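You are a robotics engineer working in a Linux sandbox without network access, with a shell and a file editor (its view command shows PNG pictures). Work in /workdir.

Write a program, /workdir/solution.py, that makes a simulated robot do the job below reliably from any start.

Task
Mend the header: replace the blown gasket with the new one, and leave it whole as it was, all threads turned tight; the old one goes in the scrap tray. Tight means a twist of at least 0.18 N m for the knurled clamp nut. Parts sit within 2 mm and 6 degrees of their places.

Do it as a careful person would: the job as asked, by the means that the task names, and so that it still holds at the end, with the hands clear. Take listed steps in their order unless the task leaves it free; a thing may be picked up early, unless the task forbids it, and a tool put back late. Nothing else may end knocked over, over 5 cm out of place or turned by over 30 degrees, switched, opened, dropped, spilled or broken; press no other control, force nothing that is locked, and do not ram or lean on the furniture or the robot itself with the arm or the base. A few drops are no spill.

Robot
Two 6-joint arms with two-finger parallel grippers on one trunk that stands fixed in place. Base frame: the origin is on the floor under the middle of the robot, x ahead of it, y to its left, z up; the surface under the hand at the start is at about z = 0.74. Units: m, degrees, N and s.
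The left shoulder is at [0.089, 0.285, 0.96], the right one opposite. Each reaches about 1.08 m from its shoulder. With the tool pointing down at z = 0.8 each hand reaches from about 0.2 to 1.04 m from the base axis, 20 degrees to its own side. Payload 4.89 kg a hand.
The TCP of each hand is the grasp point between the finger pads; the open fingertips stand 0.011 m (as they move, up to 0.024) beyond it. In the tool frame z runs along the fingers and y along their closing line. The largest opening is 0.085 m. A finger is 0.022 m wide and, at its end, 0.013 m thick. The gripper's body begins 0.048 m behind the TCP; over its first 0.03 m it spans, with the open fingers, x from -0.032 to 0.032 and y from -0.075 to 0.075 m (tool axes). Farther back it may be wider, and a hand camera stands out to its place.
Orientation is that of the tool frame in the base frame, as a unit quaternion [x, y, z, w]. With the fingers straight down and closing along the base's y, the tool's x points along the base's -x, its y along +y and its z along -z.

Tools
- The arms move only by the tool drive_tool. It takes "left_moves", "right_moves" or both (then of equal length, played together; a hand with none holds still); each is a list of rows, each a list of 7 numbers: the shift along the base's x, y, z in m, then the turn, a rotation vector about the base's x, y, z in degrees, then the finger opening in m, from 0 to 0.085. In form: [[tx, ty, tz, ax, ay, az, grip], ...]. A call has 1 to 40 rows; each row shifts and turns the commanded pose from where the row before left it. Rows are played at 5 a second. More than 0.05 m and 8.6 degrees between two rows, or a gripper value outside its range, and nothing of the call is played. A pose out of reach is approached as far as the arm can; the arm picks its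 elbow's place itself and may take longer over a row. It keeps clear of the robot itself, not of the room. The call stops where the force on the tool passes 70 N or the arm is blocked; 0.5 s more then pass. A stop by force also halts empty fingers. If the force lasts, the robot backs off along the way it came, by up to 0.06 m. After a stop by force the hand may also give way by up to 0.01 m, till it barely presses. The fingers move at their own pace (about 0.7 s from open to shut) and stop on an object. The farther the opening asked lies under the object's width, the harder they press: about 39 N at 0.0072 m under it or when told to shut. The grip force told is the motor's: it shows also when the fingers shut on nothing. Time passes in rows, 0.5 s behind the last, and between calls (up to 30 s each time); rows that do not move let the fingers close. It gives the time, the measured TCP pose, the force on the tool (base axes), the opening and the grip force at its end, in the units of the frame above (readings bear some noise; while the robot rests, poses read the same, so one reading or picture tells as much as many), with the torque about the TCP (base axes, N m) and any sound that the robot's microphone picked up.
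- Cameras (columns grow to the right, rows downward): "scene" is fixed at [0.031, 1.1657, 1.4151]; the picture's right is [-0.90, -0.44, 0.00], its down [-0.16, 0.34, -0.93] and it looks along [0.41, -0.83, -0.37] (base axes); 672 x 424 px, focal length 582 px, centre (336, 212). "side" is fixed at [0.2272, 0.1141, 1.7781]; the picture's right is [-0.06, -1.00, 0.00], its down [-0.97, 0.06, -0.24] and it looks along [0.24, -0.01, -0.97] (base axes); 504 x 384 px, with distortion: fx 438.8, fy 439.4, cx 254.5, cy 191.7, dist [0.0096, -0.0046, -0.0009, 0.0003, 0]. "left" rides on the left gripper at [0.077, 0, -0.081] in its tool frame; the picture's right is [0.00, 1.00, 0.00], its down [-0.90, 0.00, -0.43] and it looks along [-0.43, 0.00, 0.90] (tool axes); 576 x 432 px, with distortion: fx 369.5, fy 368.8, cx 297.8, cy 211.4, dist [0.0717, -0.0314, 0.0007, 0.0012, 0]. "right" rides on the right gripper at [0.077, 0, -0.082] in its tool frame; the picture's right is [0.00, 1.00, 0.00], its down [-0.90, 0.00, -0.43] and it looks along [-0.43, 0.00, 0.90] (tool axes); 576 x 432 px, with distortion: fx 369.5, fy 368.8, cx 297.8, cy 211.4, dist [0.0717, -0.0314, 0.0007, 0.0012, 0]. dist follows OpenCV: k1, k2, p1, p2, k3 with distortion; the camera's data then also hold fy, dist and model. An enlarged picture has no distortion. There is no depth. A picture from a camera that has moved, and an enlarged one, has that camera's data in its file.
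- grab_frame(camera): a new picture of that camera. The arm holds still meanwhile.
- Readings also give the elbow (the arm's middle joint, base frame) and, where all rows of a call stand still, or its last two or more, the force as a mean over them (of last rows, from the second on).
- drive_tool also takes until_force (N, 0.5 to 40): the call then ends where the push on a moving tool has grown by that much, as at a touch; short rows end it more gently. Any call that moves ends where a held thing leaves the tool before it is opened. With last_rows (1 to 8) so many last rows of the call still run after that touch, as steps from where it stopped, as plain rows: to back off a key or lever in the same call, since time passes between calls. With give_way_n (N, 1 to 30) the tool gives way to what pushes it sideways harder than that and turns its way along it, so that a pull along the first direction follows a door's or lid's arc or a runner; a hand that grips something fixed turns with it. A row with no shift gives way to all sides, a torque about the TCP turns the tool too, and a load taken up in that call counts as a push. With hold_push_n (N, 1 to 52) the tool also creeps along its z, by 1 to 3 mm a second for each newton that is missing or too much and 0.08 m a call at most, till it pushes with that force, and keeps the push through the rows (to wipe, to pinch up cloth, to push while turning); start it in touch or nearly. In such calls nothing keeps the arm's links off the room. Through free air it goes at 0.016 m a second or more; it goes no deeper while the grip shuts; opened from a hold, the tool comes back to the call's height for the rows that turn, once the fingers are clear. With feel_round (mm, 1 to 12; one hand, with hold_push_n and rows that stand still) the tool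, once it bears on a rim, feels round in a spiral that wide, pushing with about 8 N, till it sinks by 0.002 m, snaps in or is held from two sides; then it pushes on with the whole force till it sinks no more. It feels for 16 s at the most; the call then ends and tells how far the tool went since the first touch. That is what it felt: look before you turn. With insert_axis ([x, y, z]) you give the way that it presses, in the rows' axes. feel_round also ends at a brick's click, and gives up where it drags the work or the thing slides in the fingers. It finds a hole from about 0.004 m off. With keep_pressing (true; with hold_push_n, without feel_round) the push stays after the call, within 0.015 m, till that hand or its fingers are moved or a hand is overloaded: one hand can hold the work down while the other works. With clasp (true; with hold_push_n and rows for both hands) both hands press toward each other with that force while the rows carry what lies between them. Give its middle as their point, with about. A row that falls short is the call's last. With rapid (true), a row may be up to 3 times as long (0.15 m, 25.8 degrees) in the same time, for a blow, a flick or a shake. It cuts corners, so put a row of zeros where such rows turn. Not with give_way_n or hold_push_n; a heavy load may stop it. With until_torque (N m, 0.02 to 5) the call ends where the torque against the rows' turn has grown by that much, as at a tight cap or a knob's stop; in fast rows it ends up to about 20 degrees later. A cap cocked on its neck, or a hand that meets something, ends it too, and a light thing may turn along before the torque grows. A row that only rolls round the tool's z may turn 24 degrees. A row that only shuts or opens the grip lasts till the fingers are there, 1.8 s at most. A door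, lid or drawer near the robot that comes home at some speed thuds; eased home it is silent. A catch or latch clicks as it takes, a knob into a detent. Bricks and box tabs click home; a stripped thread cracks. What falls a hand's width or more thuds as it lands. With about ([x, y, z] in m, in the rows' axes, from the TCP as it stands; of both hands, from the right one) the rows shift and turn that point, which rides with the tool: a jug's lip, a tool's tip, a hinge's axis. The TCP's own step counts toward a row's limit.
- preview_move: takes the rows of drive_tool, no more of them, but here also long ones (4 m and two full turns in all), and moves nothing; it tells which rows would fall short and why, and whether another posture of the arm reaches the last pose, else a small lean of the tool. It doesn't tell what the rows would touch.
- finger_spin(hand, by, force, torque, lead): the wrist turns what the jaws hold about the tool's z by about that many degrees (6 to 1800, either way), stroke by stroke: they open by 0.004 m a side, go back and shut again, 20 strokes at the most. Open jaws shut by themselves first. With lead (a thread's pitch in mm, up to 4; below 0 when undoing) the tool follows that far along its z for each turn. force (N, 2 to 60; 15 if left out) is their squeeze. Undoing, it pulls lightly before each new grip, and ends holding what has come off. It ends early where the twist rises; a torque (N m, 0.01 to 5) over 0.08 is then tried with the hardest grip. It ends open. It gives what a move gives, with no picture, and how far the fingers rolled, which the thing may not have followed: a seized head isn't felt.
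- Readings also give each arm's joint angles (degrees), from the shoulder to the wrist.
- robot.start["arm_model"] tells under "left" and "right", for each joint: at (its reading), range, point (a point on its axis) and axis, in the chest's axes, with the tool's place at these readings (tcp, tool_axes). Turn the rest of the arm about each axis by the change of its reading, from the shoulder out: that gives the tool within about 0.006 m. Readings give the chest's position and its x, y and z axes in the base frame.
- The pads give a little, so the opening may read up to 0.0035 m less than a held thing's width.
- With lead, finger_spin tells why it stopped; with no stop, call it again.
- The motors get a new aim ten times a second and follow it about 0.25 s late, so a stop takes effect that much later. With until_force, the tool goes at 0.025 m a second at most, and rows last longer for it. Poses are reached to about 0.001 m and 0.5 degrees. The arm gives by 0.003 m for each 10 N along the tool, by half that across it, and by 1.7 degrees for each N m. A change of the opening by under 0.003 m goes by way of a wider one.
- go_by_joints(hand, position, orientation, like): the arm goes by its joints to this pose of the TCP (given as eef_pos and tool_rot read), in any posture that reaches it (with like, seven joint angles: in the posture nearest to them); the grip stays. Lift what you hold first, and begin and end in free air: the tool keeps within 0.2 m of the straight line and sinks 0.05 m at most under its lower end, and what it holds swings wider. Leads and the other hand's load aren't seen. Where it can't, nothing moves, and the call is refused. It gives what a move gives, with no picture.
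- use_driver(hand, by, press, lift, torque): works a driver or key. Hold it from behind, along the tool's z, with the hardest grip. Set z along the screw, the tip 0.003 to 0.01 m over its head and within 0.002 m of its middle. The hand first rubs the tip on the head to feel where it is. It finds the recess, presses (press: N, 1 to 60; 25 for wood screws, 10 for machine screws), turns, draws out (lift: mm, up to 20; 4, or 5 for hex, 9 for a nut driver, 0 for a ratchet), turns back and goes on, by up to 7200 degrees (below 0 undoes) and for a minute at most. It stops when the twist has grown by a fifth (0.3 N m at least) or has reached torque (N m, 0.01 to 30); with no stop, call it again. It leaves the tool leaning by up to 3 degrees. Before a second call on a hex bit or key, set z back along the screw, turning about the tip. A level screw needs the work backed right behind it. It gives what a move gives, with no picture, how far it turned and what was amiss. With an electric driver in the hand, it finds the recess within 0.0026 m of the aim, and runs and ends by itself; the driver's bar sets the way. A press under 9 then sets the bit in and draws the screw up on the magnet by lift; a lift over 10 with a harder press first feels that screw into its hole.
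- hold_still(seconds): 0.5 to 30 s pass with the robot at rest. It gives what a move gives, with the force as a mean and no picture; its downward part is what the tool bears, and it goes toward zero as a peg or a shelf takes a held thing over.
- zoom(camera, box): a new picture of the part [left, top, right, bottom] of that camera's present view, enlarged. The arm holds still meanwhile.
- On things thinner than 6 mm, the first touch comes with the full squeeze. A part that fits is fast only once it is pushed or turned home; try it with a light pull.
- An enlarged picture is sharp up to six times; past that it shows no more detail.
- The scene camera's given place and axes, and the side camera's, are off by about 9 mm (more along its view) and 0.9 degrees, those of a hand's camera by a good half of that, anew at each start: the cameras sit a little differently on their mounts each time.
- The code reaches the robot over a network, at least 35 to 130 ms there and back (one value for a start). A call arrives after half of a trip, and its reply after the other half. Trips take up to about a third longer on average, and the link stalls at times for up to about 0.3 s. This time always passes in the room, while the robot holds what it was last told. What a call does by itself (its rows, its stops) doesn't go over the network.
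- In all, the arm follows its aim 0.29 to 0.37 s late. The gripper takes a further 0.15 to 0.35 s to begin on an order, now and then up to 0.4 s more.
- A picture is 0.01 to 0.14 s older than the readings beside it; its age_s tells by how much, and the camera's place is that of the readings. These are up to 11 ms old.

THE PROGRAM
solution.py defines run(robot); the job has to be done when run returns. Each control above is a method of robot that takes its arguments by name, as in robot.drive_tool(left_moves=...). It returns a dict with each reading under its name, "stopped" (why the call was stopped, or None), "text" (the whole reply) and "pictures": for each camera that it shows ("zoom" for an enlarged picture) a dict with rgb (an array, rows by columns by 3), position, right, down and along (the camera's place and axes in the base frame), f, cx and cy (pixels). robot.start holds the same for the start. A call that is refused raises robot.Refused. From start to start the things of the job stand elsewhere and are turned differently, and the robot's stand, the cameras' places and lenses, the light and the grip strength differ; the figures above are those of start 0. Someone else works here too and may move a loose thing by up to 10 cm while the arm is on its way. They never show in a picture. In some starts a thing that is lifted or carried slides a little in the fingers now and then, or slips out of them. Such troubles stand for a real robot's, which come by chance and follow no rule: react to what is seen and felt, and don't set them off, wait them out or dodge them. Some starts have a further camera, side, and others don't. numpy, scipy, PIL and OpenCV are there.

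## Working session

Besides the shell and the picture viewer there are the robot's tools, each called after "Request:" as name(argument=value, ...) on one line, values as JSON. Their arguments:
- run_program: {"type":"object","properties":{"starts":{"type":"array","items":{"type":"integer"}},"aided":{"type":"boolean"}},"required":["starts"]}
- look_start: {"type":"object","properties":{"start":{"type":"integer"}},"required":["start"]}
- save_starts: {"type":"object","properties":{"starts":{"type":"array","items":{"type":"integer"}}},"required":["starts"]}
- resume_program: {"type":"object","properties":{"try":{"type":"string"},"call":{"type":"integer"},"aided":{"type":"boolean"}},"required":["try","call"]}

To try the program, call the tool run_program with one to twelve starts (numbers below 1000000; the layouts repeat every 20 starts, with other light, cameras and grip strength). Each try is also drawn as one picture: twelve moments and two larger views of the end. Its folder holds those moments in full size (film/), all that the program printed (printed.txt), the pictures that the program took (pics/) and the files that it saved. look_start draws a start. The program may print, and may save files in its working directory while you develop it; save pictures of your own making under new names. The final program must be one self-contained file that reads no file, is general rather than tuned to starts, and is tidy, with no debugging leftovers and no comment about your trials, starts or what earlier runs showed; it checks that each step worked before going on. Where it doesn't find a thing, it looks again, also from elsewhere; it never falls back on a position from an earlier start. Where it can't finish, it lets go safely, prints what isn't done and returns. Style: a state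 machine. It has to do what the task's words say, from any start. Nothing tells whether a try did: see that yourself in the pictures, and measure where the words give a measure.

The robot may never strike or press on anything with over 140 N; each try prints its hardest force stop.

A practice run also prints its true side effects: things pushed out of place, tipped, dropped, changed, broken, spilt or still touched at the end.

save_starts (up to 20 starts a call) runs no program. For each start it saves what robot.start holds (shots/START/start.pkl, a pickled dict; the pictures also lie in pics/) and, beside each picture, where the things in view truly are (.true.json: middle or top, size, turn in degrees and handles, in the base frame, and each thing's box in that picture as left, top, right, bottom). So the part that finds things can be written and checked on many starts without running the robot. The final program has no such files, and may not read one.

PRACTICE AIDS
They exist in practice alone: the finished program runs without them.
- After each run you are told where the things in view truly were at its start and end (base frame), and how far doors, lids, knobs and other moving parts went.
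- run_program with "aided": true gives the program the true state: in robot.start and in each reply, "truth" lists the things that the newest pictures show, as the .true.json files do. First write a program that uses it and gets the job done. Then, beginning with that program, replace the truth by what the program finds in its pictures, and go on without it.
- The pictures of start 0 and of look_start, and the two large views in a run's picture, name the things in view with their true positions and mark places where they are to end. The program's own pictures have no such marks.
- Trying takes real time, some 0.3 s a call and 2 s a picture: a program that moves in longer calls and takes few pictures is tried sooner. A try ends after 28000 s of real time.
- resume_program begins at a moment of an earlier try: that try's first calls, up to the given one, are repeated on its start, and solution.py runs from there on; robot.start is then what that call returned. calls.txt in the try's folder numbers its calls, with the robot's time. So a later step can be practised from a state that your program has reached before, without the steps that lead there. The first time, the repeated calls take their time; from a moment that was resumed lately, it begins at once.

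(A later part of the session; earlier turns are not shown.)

Request:
run_program(starts=[50,51,52,53,54,55,56,57,58,59,60,61], aided=true)

```text
start 50: the program ran to its end; ended at 876 s after 524 calls; force stops 0; side effects: wh blown was dropped, not set down; picture: runs/029_start50/film.png
truly, at the start (base frame, m): new gasket middle [0.51, 0.022, 0.759], turned -104.0 degrees; header casting middle [0.556, 0.175, 0.788], turned -90.0 degrees; clamp yoke middle [0.527, 0.175, 0.798], turned -90.0 degrees; knurled clamp nut middle [0.527, 0.21, 0.823], turned -90.0 degrees; knurled clamp nut middle [0.527, 0.14, 0.823], turned -90.0 degrees; blown gasket middle [0.527, 0.175, 0.771], turned -90.0 degrees; scrap tray top [0.376, 0.004, 0.744], turned -86.0 degrees; gasket rest middle [0.51, 0.022, 0.749], turned -104.0 degrees; wet header leaflet middle [0.732, 0.103, 0.873], turned -91.0 degrees; whistle lever middle [0.433, -0.209, 0.764], turned -90.0 degrees; scrap tray middle [0.376, 0.004, 0.751], turned -86.0 degrees; valve spring middle [0.363, -0.16, 0.759], turned -90.0 degrees; steel ball middle [0.363, -0.21, 0.761], turned -90.0 degrees; whistle leaflet middle [0.731, -0.335, 0.873], turned -90.0 degrees; valve plunger middle [0.363, -0.265, 0.763], turned -90.0 degrees; acorn nut middle [0.439, -0.313, 0.763], turned -90.0 degrees
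truly, at the end (base frame, m): new gasket middle [0.51, 0.022, 0.759], turned -104.0 degrees; header casting middle [0.366, 0.146, 0.756], turned -180.0 degrees; clamp yoke middle [0.548, -0.065, 0.757], turned -135.0 degrees; knurled clamp nut middle [0.428, 0.103, 0.748], turned 33.0 degrees; knurled clamp nut middle [0.389, 0.245, 0.748], turned 68.0 degrees; blown gasket middle [0.447, 0.263, 0.741], turned -78.0 degrees; scrap tray top [0.376, 0.004, 0.744], turned -86.0 degrees; gasket rest middle [0.51, 0.022, 0.749], turned -104.0 degrees; scrap tray middle [0.376, 0.004, 0.751], turned -86.0 degrees; whistle bell middle [0.433, -0.435, 0.773], turned -90.0 degrees; wet header leaflet middle [0.732, 0.103, 0.873], turned -91.0 degrees; spacer sleeve middle [0.433, -0.37, 0.771], turned -90.0 degrees; copper washer middle [0.363, -0.45, 0.759], turned -90.0 degrees; valve bonnet middle [0.363, -0.385, 0.768], turned -90.0 degrees; acorn nut middle [0.439, -0.313, 0.763], turned -90.0 degrees; whistle parts board middle [0.399, -0.335, 0.753], turned -90.0 degrees
Stopped: the old gasket does not get to the tray. Not done: old gasket to the tray, new gasket to the header, casting to the header, yoke to the header, first nut to the header, second nut to the header.
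t 876 previews 176 {'find': 33, 'drop': 2, 'recover': 2, 'set_right': 0, 'drag': 8, 'back_off': 0}

start 51: the program ran to its end; ended at 997 s after 502 calls; force stops 0; side effects: none; picture: runs/029_start51/film.png
truly, at the start (base frame, m): new gasket middle [0.449, -0.091, 0.759], turned -95.0 degrees; header casting middle [0.456, 0.075, 0.788], turned -90.0 degrees; clamp yoke middle [0.427, 0.075, 0.798], turned -90.0 degrees; knurled clamp nut middle [0.427, 0.11, 0.823], turned -90.0 degrees; knurled clamp nut middle [0.427, 0.04, 0.823], turned -90.0 degrees; blown gasket middle [0.427, 0.075, 0.771], turned -90.0 degrees; scrap tray top [0.29, -0.123, 0.744], turned -55.0 degrees; wet header leaflet middle [0.631, 0.005, 0.873], turned -90.0 degrees; whistle leaflet middle [0.631, -0.435, 0.873], turned -90.0 degrees; gasket rest middle [0.449, -0.091, 0.749], turned -95.0 degrees; whistle lever middle [0.333, -0.309, 0.764], turned -90.0 degrees; acorn nut middle [0.339, -0.413, 0.763], turned -90.0 degrees; scrap tray middle [0.29, -0.123, 0.751], turned -55.0 degrees
truly, at the end (base frame, m): new gasket middle [0.427, 0.074, 0.771], turned -90.0 degrees; header casting middle [0.456, 0.075, 0.788], turned -90.0 degrees; clamp yoke middle [0.415, -0.219, 0.757], turned -36.0 degrees; knurled clamp nut middle [0.287, 0.148, 0.748], turned -78.0 degrees; knurled clamp nut middle [0.286, 0.005, 0.748], turned 72.0 degrees; blown gasket middle [0.467, -0.154, 0.756], turned -157.0 degrees; scrap tray top [0.469, -0.123, 0.759], turned -113.0 degrees; scrap tray middle [0.47, -0.125, 0.766], turned -113.0 degrees; gasket rest middle [0.45, -0.09, 0.749], turned -95.0 degrees; whistle lever middle [0.333, -0.309, 0.764], turned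 -90.0 degrees; valve spring middle [0.263, -0.26, 0.759], turned -90.0 degrees; steel ball middle [0.263, -0.31, 0.761], turned -90.0 degrees; valve plunger middle [0.263, -0.365, 0.763], turned -90.0 degrees; acorn nut middle [0.339, -0.413, 0.763], turned -90.0 degrees; wet header leaflet middle [0.633, 0.006, 0.873], turned -90.0 degrees; pivot pin middle [0.26, -0.42, 0.761], turned -90.0 degrees
Stopped: there is no room on the bench to turn the yoke up. Not done: yoke to the header, first nut to the header, second nut to the header.
t 997 previews 131 {'find': 21, 'drop': 3, 'recover': 3, 'set_right': 5, 'drag': 0, 'back_off': 0}

start 52: the program ran to its end; ended at 892 s after 486 calls; force stops 0; side effects: none; picture: runs/029_start52/film.png
truly, at the start (base frame, m): new gasket middle [0.9, -0.069, 0.759], turned -74.0 degrees; header casting middle [0.906, 0.125, 0.788], turned -90.0 degrees; clamp yoke middle [0.877, 0.125, 0.798], turned -90.0 degrees; knurled clamp nut middle [0.877, 0.16, 0.823], turned -90.0 degrees; knurled clamp nut middle [0.877, 0.09, 0.823], turned -90.0 degrees; blown gasket middle [0.877, 0.125, 0.771], turned -90.0 degrees; scrap tray top [0.735, 0.013, 0.744], turned -109.0 degrees; valve spring middle [0.713, -0.21, 0.759], turned -90.0 degrees; steel ball middle [0.713, -0.26, 0.761], turned -90.0 degrees; valve plunger middle [0.713, -0.315, 0.763], turned -90.0 degrees; whistle lever middle [0.783, -0.259, 0.764], turned -90.0 degrees; pivot pin middle [0.71, -0.37, 0.761], turned -90.0 degrees
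truly, at the end (base frame, m): new gasket middle [0.877, 0.126, 0.771], turned -90.0 degrees; header casting middle [0.906, 0.125, 0.788], turned -90.0 degrees; clamp yoke middle [0.877, 0.126, 0.798], turned -90.0 degrees; knurled clamp nut middle [0.877, 0.16, 0.823], turned 27.0 degrees; knurled clamp nut middle [0.877, 0.09, 0.823], turned 21.0 degrees; blown gasket middle [0.737, 0.014, 0.745], turned -109.0 degrees; scrap tray top [0.735, 0.013, 0.744], turned -109.0 degrees; scrap tray middle [0.735, 0.013, 0.751], turned -109.0 degrees; wet header leaflet middle [1.081, 0.055, 0.873], turned -90.0 degrees; gasket rest middle [0.9, -0.069, 0.749], turned -74.0 degrees; valve spring middle [0.713, -0.21, 0.759], turned -90.0 degrees; valve bonnet middle [0.713, -0.435, 0.768], turned -90.0 degrees; copper washer middle [0.713, -0.5, 0.759], turned -90.0 degrees; whistle lever middle [0.783, -0.259, 0.764], turned -90.0 degrees; pivot pin middle [0.71, -0.37, 0.761], turned -90.0 degrees
The header is mended.
t 892 previews 123 {'find': 22, 'drop': 0, 'recover': 0, 'set_right': 0, 'drag': 0, 'back_off': 0}

start 53: the program ran to its end; ended at 927 s after 452 calls; force stops 0; side effects: none; picture: runs/029_start53/film.png
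truly, at the start (base frame, m): new gasket middle [0.465, -0.073, 0.759], turned -74.0 degrees; header casting middle [0.456, 0.075, 0.788], turned -90.0 degrees; clamp yoke middle [0.427, 0.075, 0.798], turned -90.0 degrees; knurled clamp nut middle [0.427, 0.11, 0.823], turned -90.0 degrees; knurled clamp nut middle [0.427, 0.04, 0.823], turned -90.0 degrees; blown gasket middle [0.427, 0.075, 0.771], turned -90.0 degrees; scrap tray top [0.326, -0.123, 0.744], turned -86.0 degrees; wet header leaflet middle [0.633, 0.005, 0.873], turned -89.0 degrees; whistle leaflet middle [0.631, -0.435, 0.873], turned -90.0 degrees; gasket rest middle [0.465, -0.073, 0.749], turned -74.0 degrees; whistle lever middle [0.333, -0.309, 0.764], turned -90.0 degrees; scrap tray middle [0.326, -0.123, 0.751], turned -86.0 degrees
truly, at the end (base frame, m): new gasket middle [0.506, -0.076, 0.747], turned -54.0 degrees; header casting middle [0.455, 0.075, 0.788], turned -90.0 degrees; clamp yoke middle [0.321, 0.064, 0.751], turned 134.0 degrees; knurled clamp nut middle [0.219, 0.203, 0.748], turned 70.0 degrees; knurled clamp nut middle [0.326, 0.004, 0.748], turned 72.0 degrees; blown gasket middle [0.427, 0.075, 0.771], turned -90.0 degrees; scrap tray top [0.326, -0.123, 0.744], turned -86.0 degrees; scrap tray middle [0.326, -0.123, 0.751], turned -86.0 degrees; gasket rest middle [0.466, -0.087, 0.749], turned -79.0 degrees; whistle leaflet middle [0.631, -0.435, 0.873], turned -90.0 degrees; whistle bell middle [0.333, -0.535, 0.773], turned -90.0 degrees; spacer sleeve middle [0.333, -0.47, 0.771], turned -90.0 degrees; wet header leaflet middle [0.636, 0.005, 0.873], turned -89.0 degrees; valve spring middle [0.263, -0.26, 0.759], turned -90.0 degrees; acorn nut middle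 [0.339, -0.413, 0.763], turned -90.0 degrees; whistle parts board middle [0.299, -0.435, 0.753], turned -90.0 degrees
Stopped: the yoke does not get to the bench. Not done: yoke to the bench, casting to the bench, old gasket to the tray, new gasket to the header, casting to the header, yoke to the header, first nut to the header, second nut to the header.
t 926 previews 142 {'find': 21, 'drop': 2, 'recover': 2, 'set_right': 7, 'drag': 1, 'back_off': 0}

start 54: the program ran to its end; ended at 1087 s after 577 calls; force stops 0; side effects: none; picture: runs/029_start54/film.png
truly, at the start (base frame, m): new gasket middle [0.505, -0.076, 0.759], turned -86.0 degrees; header casting middle [0.506, 0.125, 0.788], turned -90.0 degrees; clamp yoke middle [0.477, 0.125, 0.798], turned -90.0 degrees; knurled clamp nut middle [0.477, 0.16, 0.823], turned -90.0 degrees; knurled clamp nut middle [0.477, 0.09, 0.823], turned -90.0 degrees; blown gasket middle [0.477, 0.125, 0.771], turned -90.0 degrees; scrap tray top [0.348, 0.022, 0.744], turned -91.0 degrees; wet header leaflet middle [0.67, 0.054, 0.873], turned -91.0 degrees; gasket rest middle [0.505, -0.076, 0.749], turned -86.0 degrees; whistle leaflet middle [0.681, -0.385, 0.873], turned -90.0 degrees; whistle lever middle [0.383, -0.259, 0.764], turned -90.0 degrees; valve spring middle [0.313, -0.21, 0.759], turned -90.0 degrees; acorn nut middle [0.389, -0.363, 0.763], turned -90.0 degrees; steel ball middle [0.313, -0.26, 0.761], turned -90.0 degrees; scrap tray middle [0.348, 0.022, 0.751], turned -91.0 degrees; valve plunger middle [0.313, -0.315, 0.763], turned -90.0 degrees
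truly, at the end (base frame, m): new gasket middle [0.477, 0.124, 0.771], turned -89.0 degrees; header casting middle [0.507, 0.125, 0.788], turned -90.0 degrees; clamp yoke middle [0.477, 0.125, 0.798], turned -90.0 degrees; knurled clamp nut middle [0.477, 0.16, 0.823], turned 36.0 degrees; knurled clamp nut middle [0.477, 0.09, 0.823], turned 53.0 degrees; blown gasket middle [0.349, 0.023, 0.745], turned -87.0 degrees; scrap tray top [0.348, 0.022, 0.744], turned -91.0 degrees; scrap tray middle [0.348, 0.022, 0.751], turned -91.0 degrees; wet header leaflet middle [0.67, 0.054, 0.873], turned -91.0 degrees; gasket rest middle [0.505, -0.076, 0.749], turned -86.0 degrees; whistle bell middle [0.383, -0.485, 0.773], turned -90.0 degrees; spacer sleeve middle [0.383, -0.42, 0.771], turned -90.0 degrees; valve bonnet middle [0.313, -0.435, 0.768], turned -90.0 degrees; acorn nut middle [0.389, -0.363, 0.763], turned -90.0 degrees; whistle leaflet middle [0.681, -0.385, 0.873], turned -90.0 degrees; whistle parts board middle [0.349, -0.385, 0.753], turned -90.0 degrees
The header is mended.
t 1087 previews 122 {'find': 24, 'drop': 3, 'recover': 3, 'set_right': 0, 'drag': 0, 'back_off': 0}

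start 55: the program ran to its end; ended at 1065 s after 493 calls; force stops 0; side effects: none; picture: runs/029_start55/film.png
truly, at the start (base frame, m): new gasket middle [0.432, -0.13, 0.759], turned -113.0 degrees; header casting middle [0.456, 0.075, 0.788], turned -90.0 degrees; clamp yoke middle [0.427, 0.075, 0.798], turned -90.0 degrees; knurled clamp nut middle [0.427, 0.11, 0.823], turned -90.0 degrees; knurled clamp nut middle [0.427, 0.04, 0.823], turned -90.0 degrees; blown gasket middle [0.427, 0.075, 0.771], turned -90.0 degrees; scrap tray top [0.291, -0.052, 0.744], turned -107.0 degrees; whistle leaflet middle [0.631, -0.435, 0.873], turned -90.0 degrees; wet header leaflet middle [0.631, 0.005, 0.873], turned -90.0 degrees; gasket rest middle [0.432, -0.13, 0.749], turned -113.0 degrees; whistle lever middle [0.333, -0.309, 0.764], turned -90.0 degrees; acorn nut middle [0.339, -0.413, 0.763], turned -90.0 degrees
truly, at the end (base frame, m): new gasket middle [0.432, -0.13, 0.759], turned -113.0 degrees; header casting middle [0.456, 0.076, 0.788], turned -90.0 degrees; clamp yoke middle [0.325, 0.135, 0.761], turned -172.0 degrees; knurled clamp nut middle [0.448, -0.215, 0.748], turned 42.0 degrees; knurled clamp nut middle [0.282, 0.162, 0.748], turned 69.0 degrees; blown gasket middle [0.427, 0.075, 0.771], turned -90.0 degrees; scrap tray top [0.291, -0.053, 0.744], turned -107.0 degrees; scrap tray middle [0.291, -0.053, 0.751], turned -107.0 degrees; gasket rest middle [0.432, -0.13, 0.749], turned -113.0 degrees; whistle leaflet middle [0.631, -0.435, 0.873], turned -90.0 degrees; whistle bell middle [0.333, -0.535, 0.773], turned -90.0 degrees; spacer sleeve middle [0.333, -0.47, 0.771], turned -90.0 degrees; valve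 spring middle [0.263, -0.26, 0.759], turned -90.0 degrees; wet header leaflet middle [0.631, 0.005, 0.873], turned -90.0 degrees; acorn nut middle [0.339, -0.413, 0.763], turned -90.0 degrees; valve bonnet middle [0.263, -0.485, 0.768], turned -90.0 degrees
Stopped: the yoke does not get to the bench. Not done: yoke to the bench, casting to the bench, old gasket to the tray, new gasket to the header, casting to the header, yoke to the header, first nut to the header, second nut to the header.
t 1065 previews 148 {'find': 19, 'drop': 2, 'recover': 2, 'set_right': 9, 'drag': 0, 'back_off': 0}

start 56: the program ran to its end; ended at 975 s after 437 calls; force stops 0; side effects: none; picture: runs/029_start56/film.png
truly, at the start (base frame, m): new gasket middle [0.578, -0.118, 0.759], turned -100.0 degrees; header casting middle [0.556, 0.025, 0.788], turned -90.0 degrees; clamp yoke middle [0.527, 0.025, 0.798], turned -90.0 degrees; knurled clamp nut middle [0.527, 0.06, 0.823], turned -90.0 degrees; knurled clamp nut middle [0.527, -0.01, 0.823], turned -90.0 degrees; blown gasket middle [0.527, 0.025, 0.771], turned -90.0 degrees; scrap tray top [0.41, -0.117, 0.744], turned -113.0 degrees; whistle leaflet middle [0.731, -0.485, 0.873], turned -90.0 degrees; wet header leaflet middle [0.731, -0.045, 0.873], turned -90.0 degrees; whistle lever middle [0.433, -0.359, 0.764], turned -90.0 degrees; gasket rest middle [0.578, -0.118, 0.749], turned -100.0 degrees; acorn nut middle [0.439, -0.463, 0.763], turned -90.0 degrees; spacer sleeve middle [0.433, -0.52, 0.771], turned -90.0 degrees; valve spring middle [0.363, -0.31, 0.759], turned -90.0 degrees; valve plunger middle [0.363, -0.415, 0.763], turned -90.0 degrees; whistle parts board middle [0.399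, -0.485, 0.753], turned -90.0 degrees
truly, at the end (base frame, m): new gasket middle [0.578, -0.118, 0.759], turned -100.0 degrees; header casting middle [0.556, 0.025, 0.788], turned -90.0 degrees; clamp yoke middle [0.362, 0.065, 0.751], turned 120.0 degrees; knurled clamp nut middle [0.546, -0.276, 0.748], turned 43.0 degrees; knurled clamp nut middle [0.399, 0.109, 0.748], turned 69.0 degrees; blown gasket middle [0.527, 0.025, 0.771], turned -90.0 degrees; scrap tray top [0.409, -0.12, 0.744], turned -114.0 degrees; scrap tray middle [0.409, -0.12, 0.751], turned -114.0 degrees; gasket rest middle [0.578, -0.118, 0.749], turned -100.0 degrees; spacer sleeve middle [0.433, -0.52, 0.771], turned -90.0 degrees; whistle bell middle [0.433, -0.585, 0.773], turned -90.0 degrees; acorn nut middle [0.439, -0.463, 0.763], turned -90.0 degrees; valve bonnet middle [0.363, -0.535, 0.768], turned -90.0 degrees; valve plunger middle [0.363, -0.415, 0.763], turned -90.0 degrees; pivot pin middle [0.361, -0.47, 0.761], turned -90.0 degrees; whistle parts board middle [0.399, -0.485, 0.753], turned -90.0 degrees
Stopped: the yoke cannot be set upright. Not done: yoke to the bench, casting to the bench, old gasket to the tray, new gasket to the header, casting to the header, yoke to the header, first nut to the header, second nut to the header.
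t 975 previews 102 {'find': 18, 'drop': 2, 'recover': 2, 'set_right': 10, 'drag': 0, 'back_off': 0}

start 57: the program ran to its end; ended at 1595 s after 876 calls; force stops 0; side effects: none; picture: runs/029_start57/film.png
truly, at the start (base frame, m): new gasket middle [0.514, -0.087, 0.759], turned -80.0 degrees; header casting middle [0.556, 0.125, 0.788], turned -90.0 degrees; clamp yoke middle [0.527, 0.125, 0.798], turned -90.0 degrees; knurled clamp nut middle [0.527, 0.16, 0.823], turned -90.0 degrees; knurled clamp nut middle [0.527, 0.09, 0.823], turned -90.0 degrees; blown gasket middle [0.527, 0.125, 0.771], turned -90.0 degrees; scrap tray top [0.389, -0.048, 0.744], turned -103.0 degrees; gasket rest middle [0.514, -0.087, 0.749], turned -80.0 degrees; wet header leaflet middle [0.729, 0.054, 0.873], turned -91.0 degrees; whistle lever middle [0.433, -0.259, 0.764], turned -90.0 degrees; scrap tray middle [0.389, -0.048, 0.751], turned -103.0 degrees; valve spring middle [0.363, -0.21, 0.759], turned -90.0 degrees; steel ball middle [0.363, -0.26, 0.761], turned -90.0 degrees; valve plunger middle [0.363, -0.315, 0.763], turned -90.0 degrees; whistle leaflet middle [0.731, -0.385, 0.873], turned -90.0 degrees; acorn nut middle [0.439, -0.363, 0.763], turned -90.0 degrees
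truly, at the end (base frame, m): new gasket middle [0.527, 0.126, 0.771], turned -90.0 degrees; header casting middle [0.556, 0.125, 0.788], turned -90.0 degrees; clamp yoke middle [0.527, 0.125, 0.798], turned -89.0 degrees; knurled clamp nut middle [0.527, 0.16, 0.823], turned 102.0 degrees; knurled clamp nut middle [0.527, 0.09, 0.823], turned -97.0 degrees; blown gasket middle [0.391, -0.05, 0.745], turned -103.0 degrees; scrap tray top [0.389, -0.048, 0.744], turned -103.0 degrees; wet header leaflet middle [0.729, 0.054, 0.873], turned -91.0 degrees; scrap tray middle [0.389, -0.048, 0.751], turned -103.0 degrees; gasket rest middle [0.514, -0.087, 0.749], turned -80.0 degrees; whistle bell middle [0.433, -0.485, 0.773], turned -90.0 degrees; spacer sleeve middle [0.433, -0.42, 0.771], turned -90.0 degrees; valve bonnet middle [0.363, -0.435, 0.768], turned -90.0 degrees; copper washer middle [0.363, -0.5, 0.759], turned -90.0 degrees; acorn nut middle [0.439, -0.363, 0.763], turned -90.0 degrees; pivot pin middle [0.36, -0.37, 0.761], turned -90.0 degrees
The header is mended.
t 1595 previews 299 {'find': 37, 'drop': 3, 'recover': 3, 'set_right': 4, 'drag': 4, 'back_off': 1}

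start 58: the program ran to its end; ended at 967 s after 502 calls; force stops 1, the hardest at 70 N; side effects: none; picture: runs/029_start58/film.png
truly, at the start (base frame, m): new gasket middle [0.44, 0.024, 0.759], turned -101.0 degrees; header casting middle [0.456, 0.175, 0.788], turned -90.0 degrees; clamp yoke middle [0.427, 0.175, 0.798], turned -90.0 degrees; knurled clamp nut middle [0.427, 0.21, 0.823], turned -90.0 degrees; knurled clamp nut middle [0.427, 0.14, 0.823], turned -90.0 degrees; blown gasket middle [0.427, 0.175, 0.771], turned -90.0 degrees; scrap tray top [0.316, 0.001, 0.744], turned -83.0 degrees; wet header leaflet middle [0.625, 0.103, 0.873], turned -92.0 degrees; gasket rest middle [0.44, 0.024, 0.749], turned -101.0 degrees; scrap tray middle [0.316, 0.001, 0.751], turned -83.0 degrees; whistle lever middle [0.333, -0.209, 0.764], turned -90.0 degrees
truly, at the end (base frame, m): new gasket middle [0.372, 0.068, 0.741], turned -69.0 degrees; header casting middle [0.456, 0.175, 0.788], turned -90.0 degrees; clamp yoke middle [0.448, -0.046, 0.751], turned 179.0 degrees; knurled clamp nut middle [0.281, 0.265, 0.748], turned 46.0 degrees; knurled clamp nut middle [0.318, 0.106, 0.748], turned 42.0 degrees; blown gasket middle [0.427, 0.175, 0.771], turned -90.0 degrees; scrap tray top [0.306, 0.0, 0.744], turned -83.0 degrees; gasket rest middle [0.447, 0.025, 0.749], turned -96.0 degrees; scrap tray middle [0.306, 0.0, 0.751], turned -83.0 degrees; whistle lever middle [0.333, -0.209, 0.764], turned -90.0 degrees; valve spring middle [0.263, -0.16, 0.759], turned -90.0 degrees; steel ball middle [0.263, -0.21, 0.761], turned -90.0 degrees; wet header leaflet middle [0.625, 0.103, 0.873], turned -92.0 degrees; valve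 plunger middle [0.263, -0.265, 0.763], turned -90.0 degrees; acorn nut middle [0.339, -0.313, 0.763], turned -90.0 degrees; pivot pin middle [0.26, -0.32, 0.761], turned -90.0 degrees
Stopped: the yoke cannot be set upright. Not done: yoke to the bench, casting to the bench, old gasket to the tray, new gasket to the header, casting to the header, yoke to the header, first nut to the header, second nut to the header.
t 967 previews 167 {'find': 19, 'drop': 2, 'recover': 2, 'set_right': 8, 'drag': 1, 'back_off': 0}

start 59: the program ran to its end; ended at 1043 s after 485 calls; force stops 0; side effects: none; picture: runs/029_start59/film.png
truly, at the start (base frame, m): new gasket middle [0.511, -0.124, 0.759], turned -70.0 degrees; header casting middle [0.506, 0.075, 0.788], turned -90.0 degrees; clamp yoke middle [0.477, 0.075, 0.798], turned -90.0 degrees; knurled clamp nut middle [0.477, 0.11, 0.823], turned -90.0 degrees; knurled clamp nut middle [0.477, 0.04, 0.823], turned -90.0 degrees; blown gasket middle [0.477, 0.075, 0.771], turned -90.0 degrees; scrap tray top [0.359, -0.05, 0.744], turned -63.0 degrees; wet header leaflet middle [0.681, 0.005, 0.873], turned -90.0 degrees; whistle leaflet middle [0.681, -0.435, 0.873], turned -90.0 degrees; gasket rest middle [0.511, -0.124, 0.749], turned -70.0 degrees; whistle lever middle [0.383, -0.309, 0.764], turned -90.0 degrees; scrap tray middle [0.359, -0.05, 0.751], turned -63.0 degrees; acorn nut middle [0.389, -0.413, 0.763], turned -90.0 degrees
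truly, at the end (base frame, m): new gasket middle [0.511, -0.124, 0.759], turned -70.0 degrees; header casting middle [0.506, 0.075, 0.788], turned -90.0 degrees; clamp yoke middle [0.367, 0.191, 0.757], turned -30.0 degrees; knurled clamp nut middle [0.426, -0.144, 0.748], turned 64.0 degrees; knurled clamp nut middle [0.477, -0.036, 0.748], turned 41.0 degrees; blown gasket middle [0.477, 0.075, 0.771], turned -90.0 degrees; scrap tray top [0.359, -0.051, 0.744], turned -63.0 degrees; scrap tray middle [0.359, -0.051, 0.751], turned -63.0 degrees; whistle bell middle [0.383, -0.535, 0.773], turned -90.0 degrees; wet header leaflet middle [0.681, 0.005, 0.873], turned -90.0 degrees; spacer sleeve middle [0.383, -0.47, 0.771], turned -90.0 degrees; gasket rest middle [0.511, -0.124, 0.749], turned -70.0 degrees; acorn nut middle [0.389, -0.413, 0.763], turned -90.0 degrees; valve bonnet middle [0.313, -0.485, 0.768], turned -90.0 degrees; whistle leaflet middle [0.681, -0.435, 0.873], turned -90.0 degrees; copper washer middle [0.313, -0.55, 0.759], turned -90.0 degrees
Stopped: the yoke cannot be set upright. Not done: yoke to the bench, casting to the bench, old gasket to the tray, new gasket to the header, casting to the header, yoke to the header, first nut to the header, second nut to the header.
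t 1043 previews 127 {'find': 20, 'drop': 3, 'recover': 3, 'set_right': 9, 'drag': 0, 'back_off': 0}

start 60: the program ran to its end; ended at 857 s after 324 calls; force stops 0; side effects: wh header on the floor; picture: runs/029_start60/film.png
truly, at the start (base frame, m): new gasket middle [0.512, -0.073, 0.759], turned -107.0 degrees; header casting middle [0.556, 0.125, 0.788], turned -90.0 degrees; clamp yoke middle [0.527, 0.125, 0.798], turned -90.0 degrees; knurled clamp nut middle [0.527, 0.16, 0.823], turned -90.0 degrees; knurled clamp nut middle [0.527, 0.09, 0.823], turned -90.0 degrees; blown gasket middle [0.527, 0.125, 0.771], turned -90.0 degrees; scrap tray top [0.395, -0.066, 0.744], turned -93.0 degrees; whistle lever middle [0.433, -0.259, 0.764], turned -90.0 degrees; gasket rest middle [0.512, -0.073, 0.749], turned -107.0 degrees; valve spring middle [0.363, -0.21, 0.759], turned -90.0 degrees; steel ball middle [0.363, -0.26, 0.761], turned -90.0 degrees; scrap tray middle [0.395, -0.066, 0.751], turned -93.0 degrees; valve plunger middle [0.363, -0.315, 0.763], turned -90.0 degrees; acorn nut middle [0.439, -0.363, 0.763], turned -90.0 degrees; whistle leaflet middle [0.731, -0.385, 0.873], turned -90.0 degrees; wet header leaflet middle [0.731, 0.055, 0.873], turned -90.0 degrees
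truly, at the end (base frame, m): new gasket middle [0.512, -0.073, 0.759], turned -107.0 degrees; header casting middle [0.176, 0.543, 0.016], turned 106.0 degrees; clamp yoke middle [0.377, 0.195, 0.757], turned 179.0 degrees; knurled clamp nut middle [0.547, 0.005, 0.748], turned 26.0 degrees; knurled clamp nut middle [0.427, 0.056, 0.748], turned 43.0 degrees; blown gasket middle [0.527, 0.125, 0.771], turned -90.0 degrees; scrap tray top [0.395, -0.066, 0.744], turned -93.0 degrees; whistle bell middle [0.433, -0.485, 0.773], turned -90.0 degrees; scrap tray middle [0.395, -0.066, 0.751], turned -93.0 degrees; spacer sleeve middle [0.433, -0.42, 0.771], turned -90.0 degrees; valve bonnet middle [0.363, -0.435, 0.768], turned -90.0 degrees; copper washer middle [0.363, -0.5, 0.759], turned -90.0 degrees; gasket rest middle [0.512, -0.073, 0.749], turned -107.0 degrees; acorn nut middle [0.439, -0.363, 0.763], turned -90.0 degrees; valve spring middle [0.363, -0.21, 0.759], turned -90.0 degrees; pivot pin middle [0.36, -0.37, 0.761], turned -90.0 degrees
Stopped: the casting is nowhere to be seen. Not done: casting to the bench, old gasket to the tray, new gasket to the header, casting to the header, yoke to the header, first nut to the header, second nut to the header.
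t 857 previews 75 {'find': 12, 'drop': 4, 'recover': 4, 'set_right': 1, 'drag': 0, 'back_off': 0}

start 61: the program ran to its end; ended at 820 s after 467 calls; force stops 0; side effects: none; picture: runs/029_start61/film.png
truly, at the start (base frame, m): new gasket middle [0.471, -0.12, 0.759], turned -86.0 degrees; header casting middle [0.456, 0.075, 0.788], turned -90.0 degrees; clamp yoke middle [0.427, 0.075, 0.798], turned -90.0 degrees; knurled clamp nut middle [0.427, 0.11, 0.823], turned -90.0 degrees; knurled clamp nut middle [0.427, 0.04, 0.823], turned -90.0 degrees; blown gasket middle [0.427, 0.075, 0.771], turned -90.0 degrees; scrap tray top [0.302, -0.021, 0.744], turned -76.0 degrees; wet header leaflet middle [0.626, 0.003, 0.873], turned -92.0 degrees; gasket rest middle [0.471, -0.12, 0.749], turned -86.0 degrees; whistle leaflet middle [0.631, -0.435, 0.873], turned -90.0 degrees; whistle lever middle [0.333, -0.309, 0.764], turned -90.0 degrees; scrap tray middle [0.302, -0.021, 0.751], turned -76.0 degrees
truly, at the end (base frame, m): new gasket middle [0.471, -0.12, 0.759], turned -86.0 degrees; header casting middle [0.456, 0.075, 0.788], turned -90.0 degrees; clamp yoke middle [0.239, -0.119, 0.756], turned 108.0 degrees; knurled clamp nut middle [0.319, -0.157, 0.748], turned 33.0 degrees; knurled clamp nut middle [0.424, -0.033, 0.748], turned 71.0 degrees; blown gasket middle [0.427, 0.075, 0.771], turned -90.0 degrees; scrap tray top [0.26, -0.089, 0.744], turned -72.0 degrees; scrap tray middle [0.26, -0.089, 0.751], turned -72.0 degrees; valve spring middle [0.263, -0.26, 0.759], turned -90.0 degrees; steel ball middle [0.263, -0.31, 0.761], turned -90.0 degrees; whistle lever middle [0.333, -0.309, 0.764], turned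 -90.0 degrees; gasket rest middle [0.471, -0.12, 0.749], turned -86.0 degrees; whistle leaflet middle [0.631, -0.435, 0.873], turned -90.0 degrees; whistle bell middle [0.333, -0.535, 0.773], turned -90.0 degrees; spacer sleeve middle [0.333, -0.47, 0.771], turned -90.0 degrees; acorn nut middle [0.339, -0.413, 0.763], turned -90.0 degrees
Stopped: the yoke does not get to the bench. Not done: yoke to the bench, casting to the bench, old gasket to the tray, new gasket to the header, casting to the header, yoke to the header, first nut to the header, second nut to the header.
t 820 previews 200 {'find': 28, 'drop': 1, 'recover': 1, 'set_right': 0, 'drag': 4, 'back_off': 0}
```

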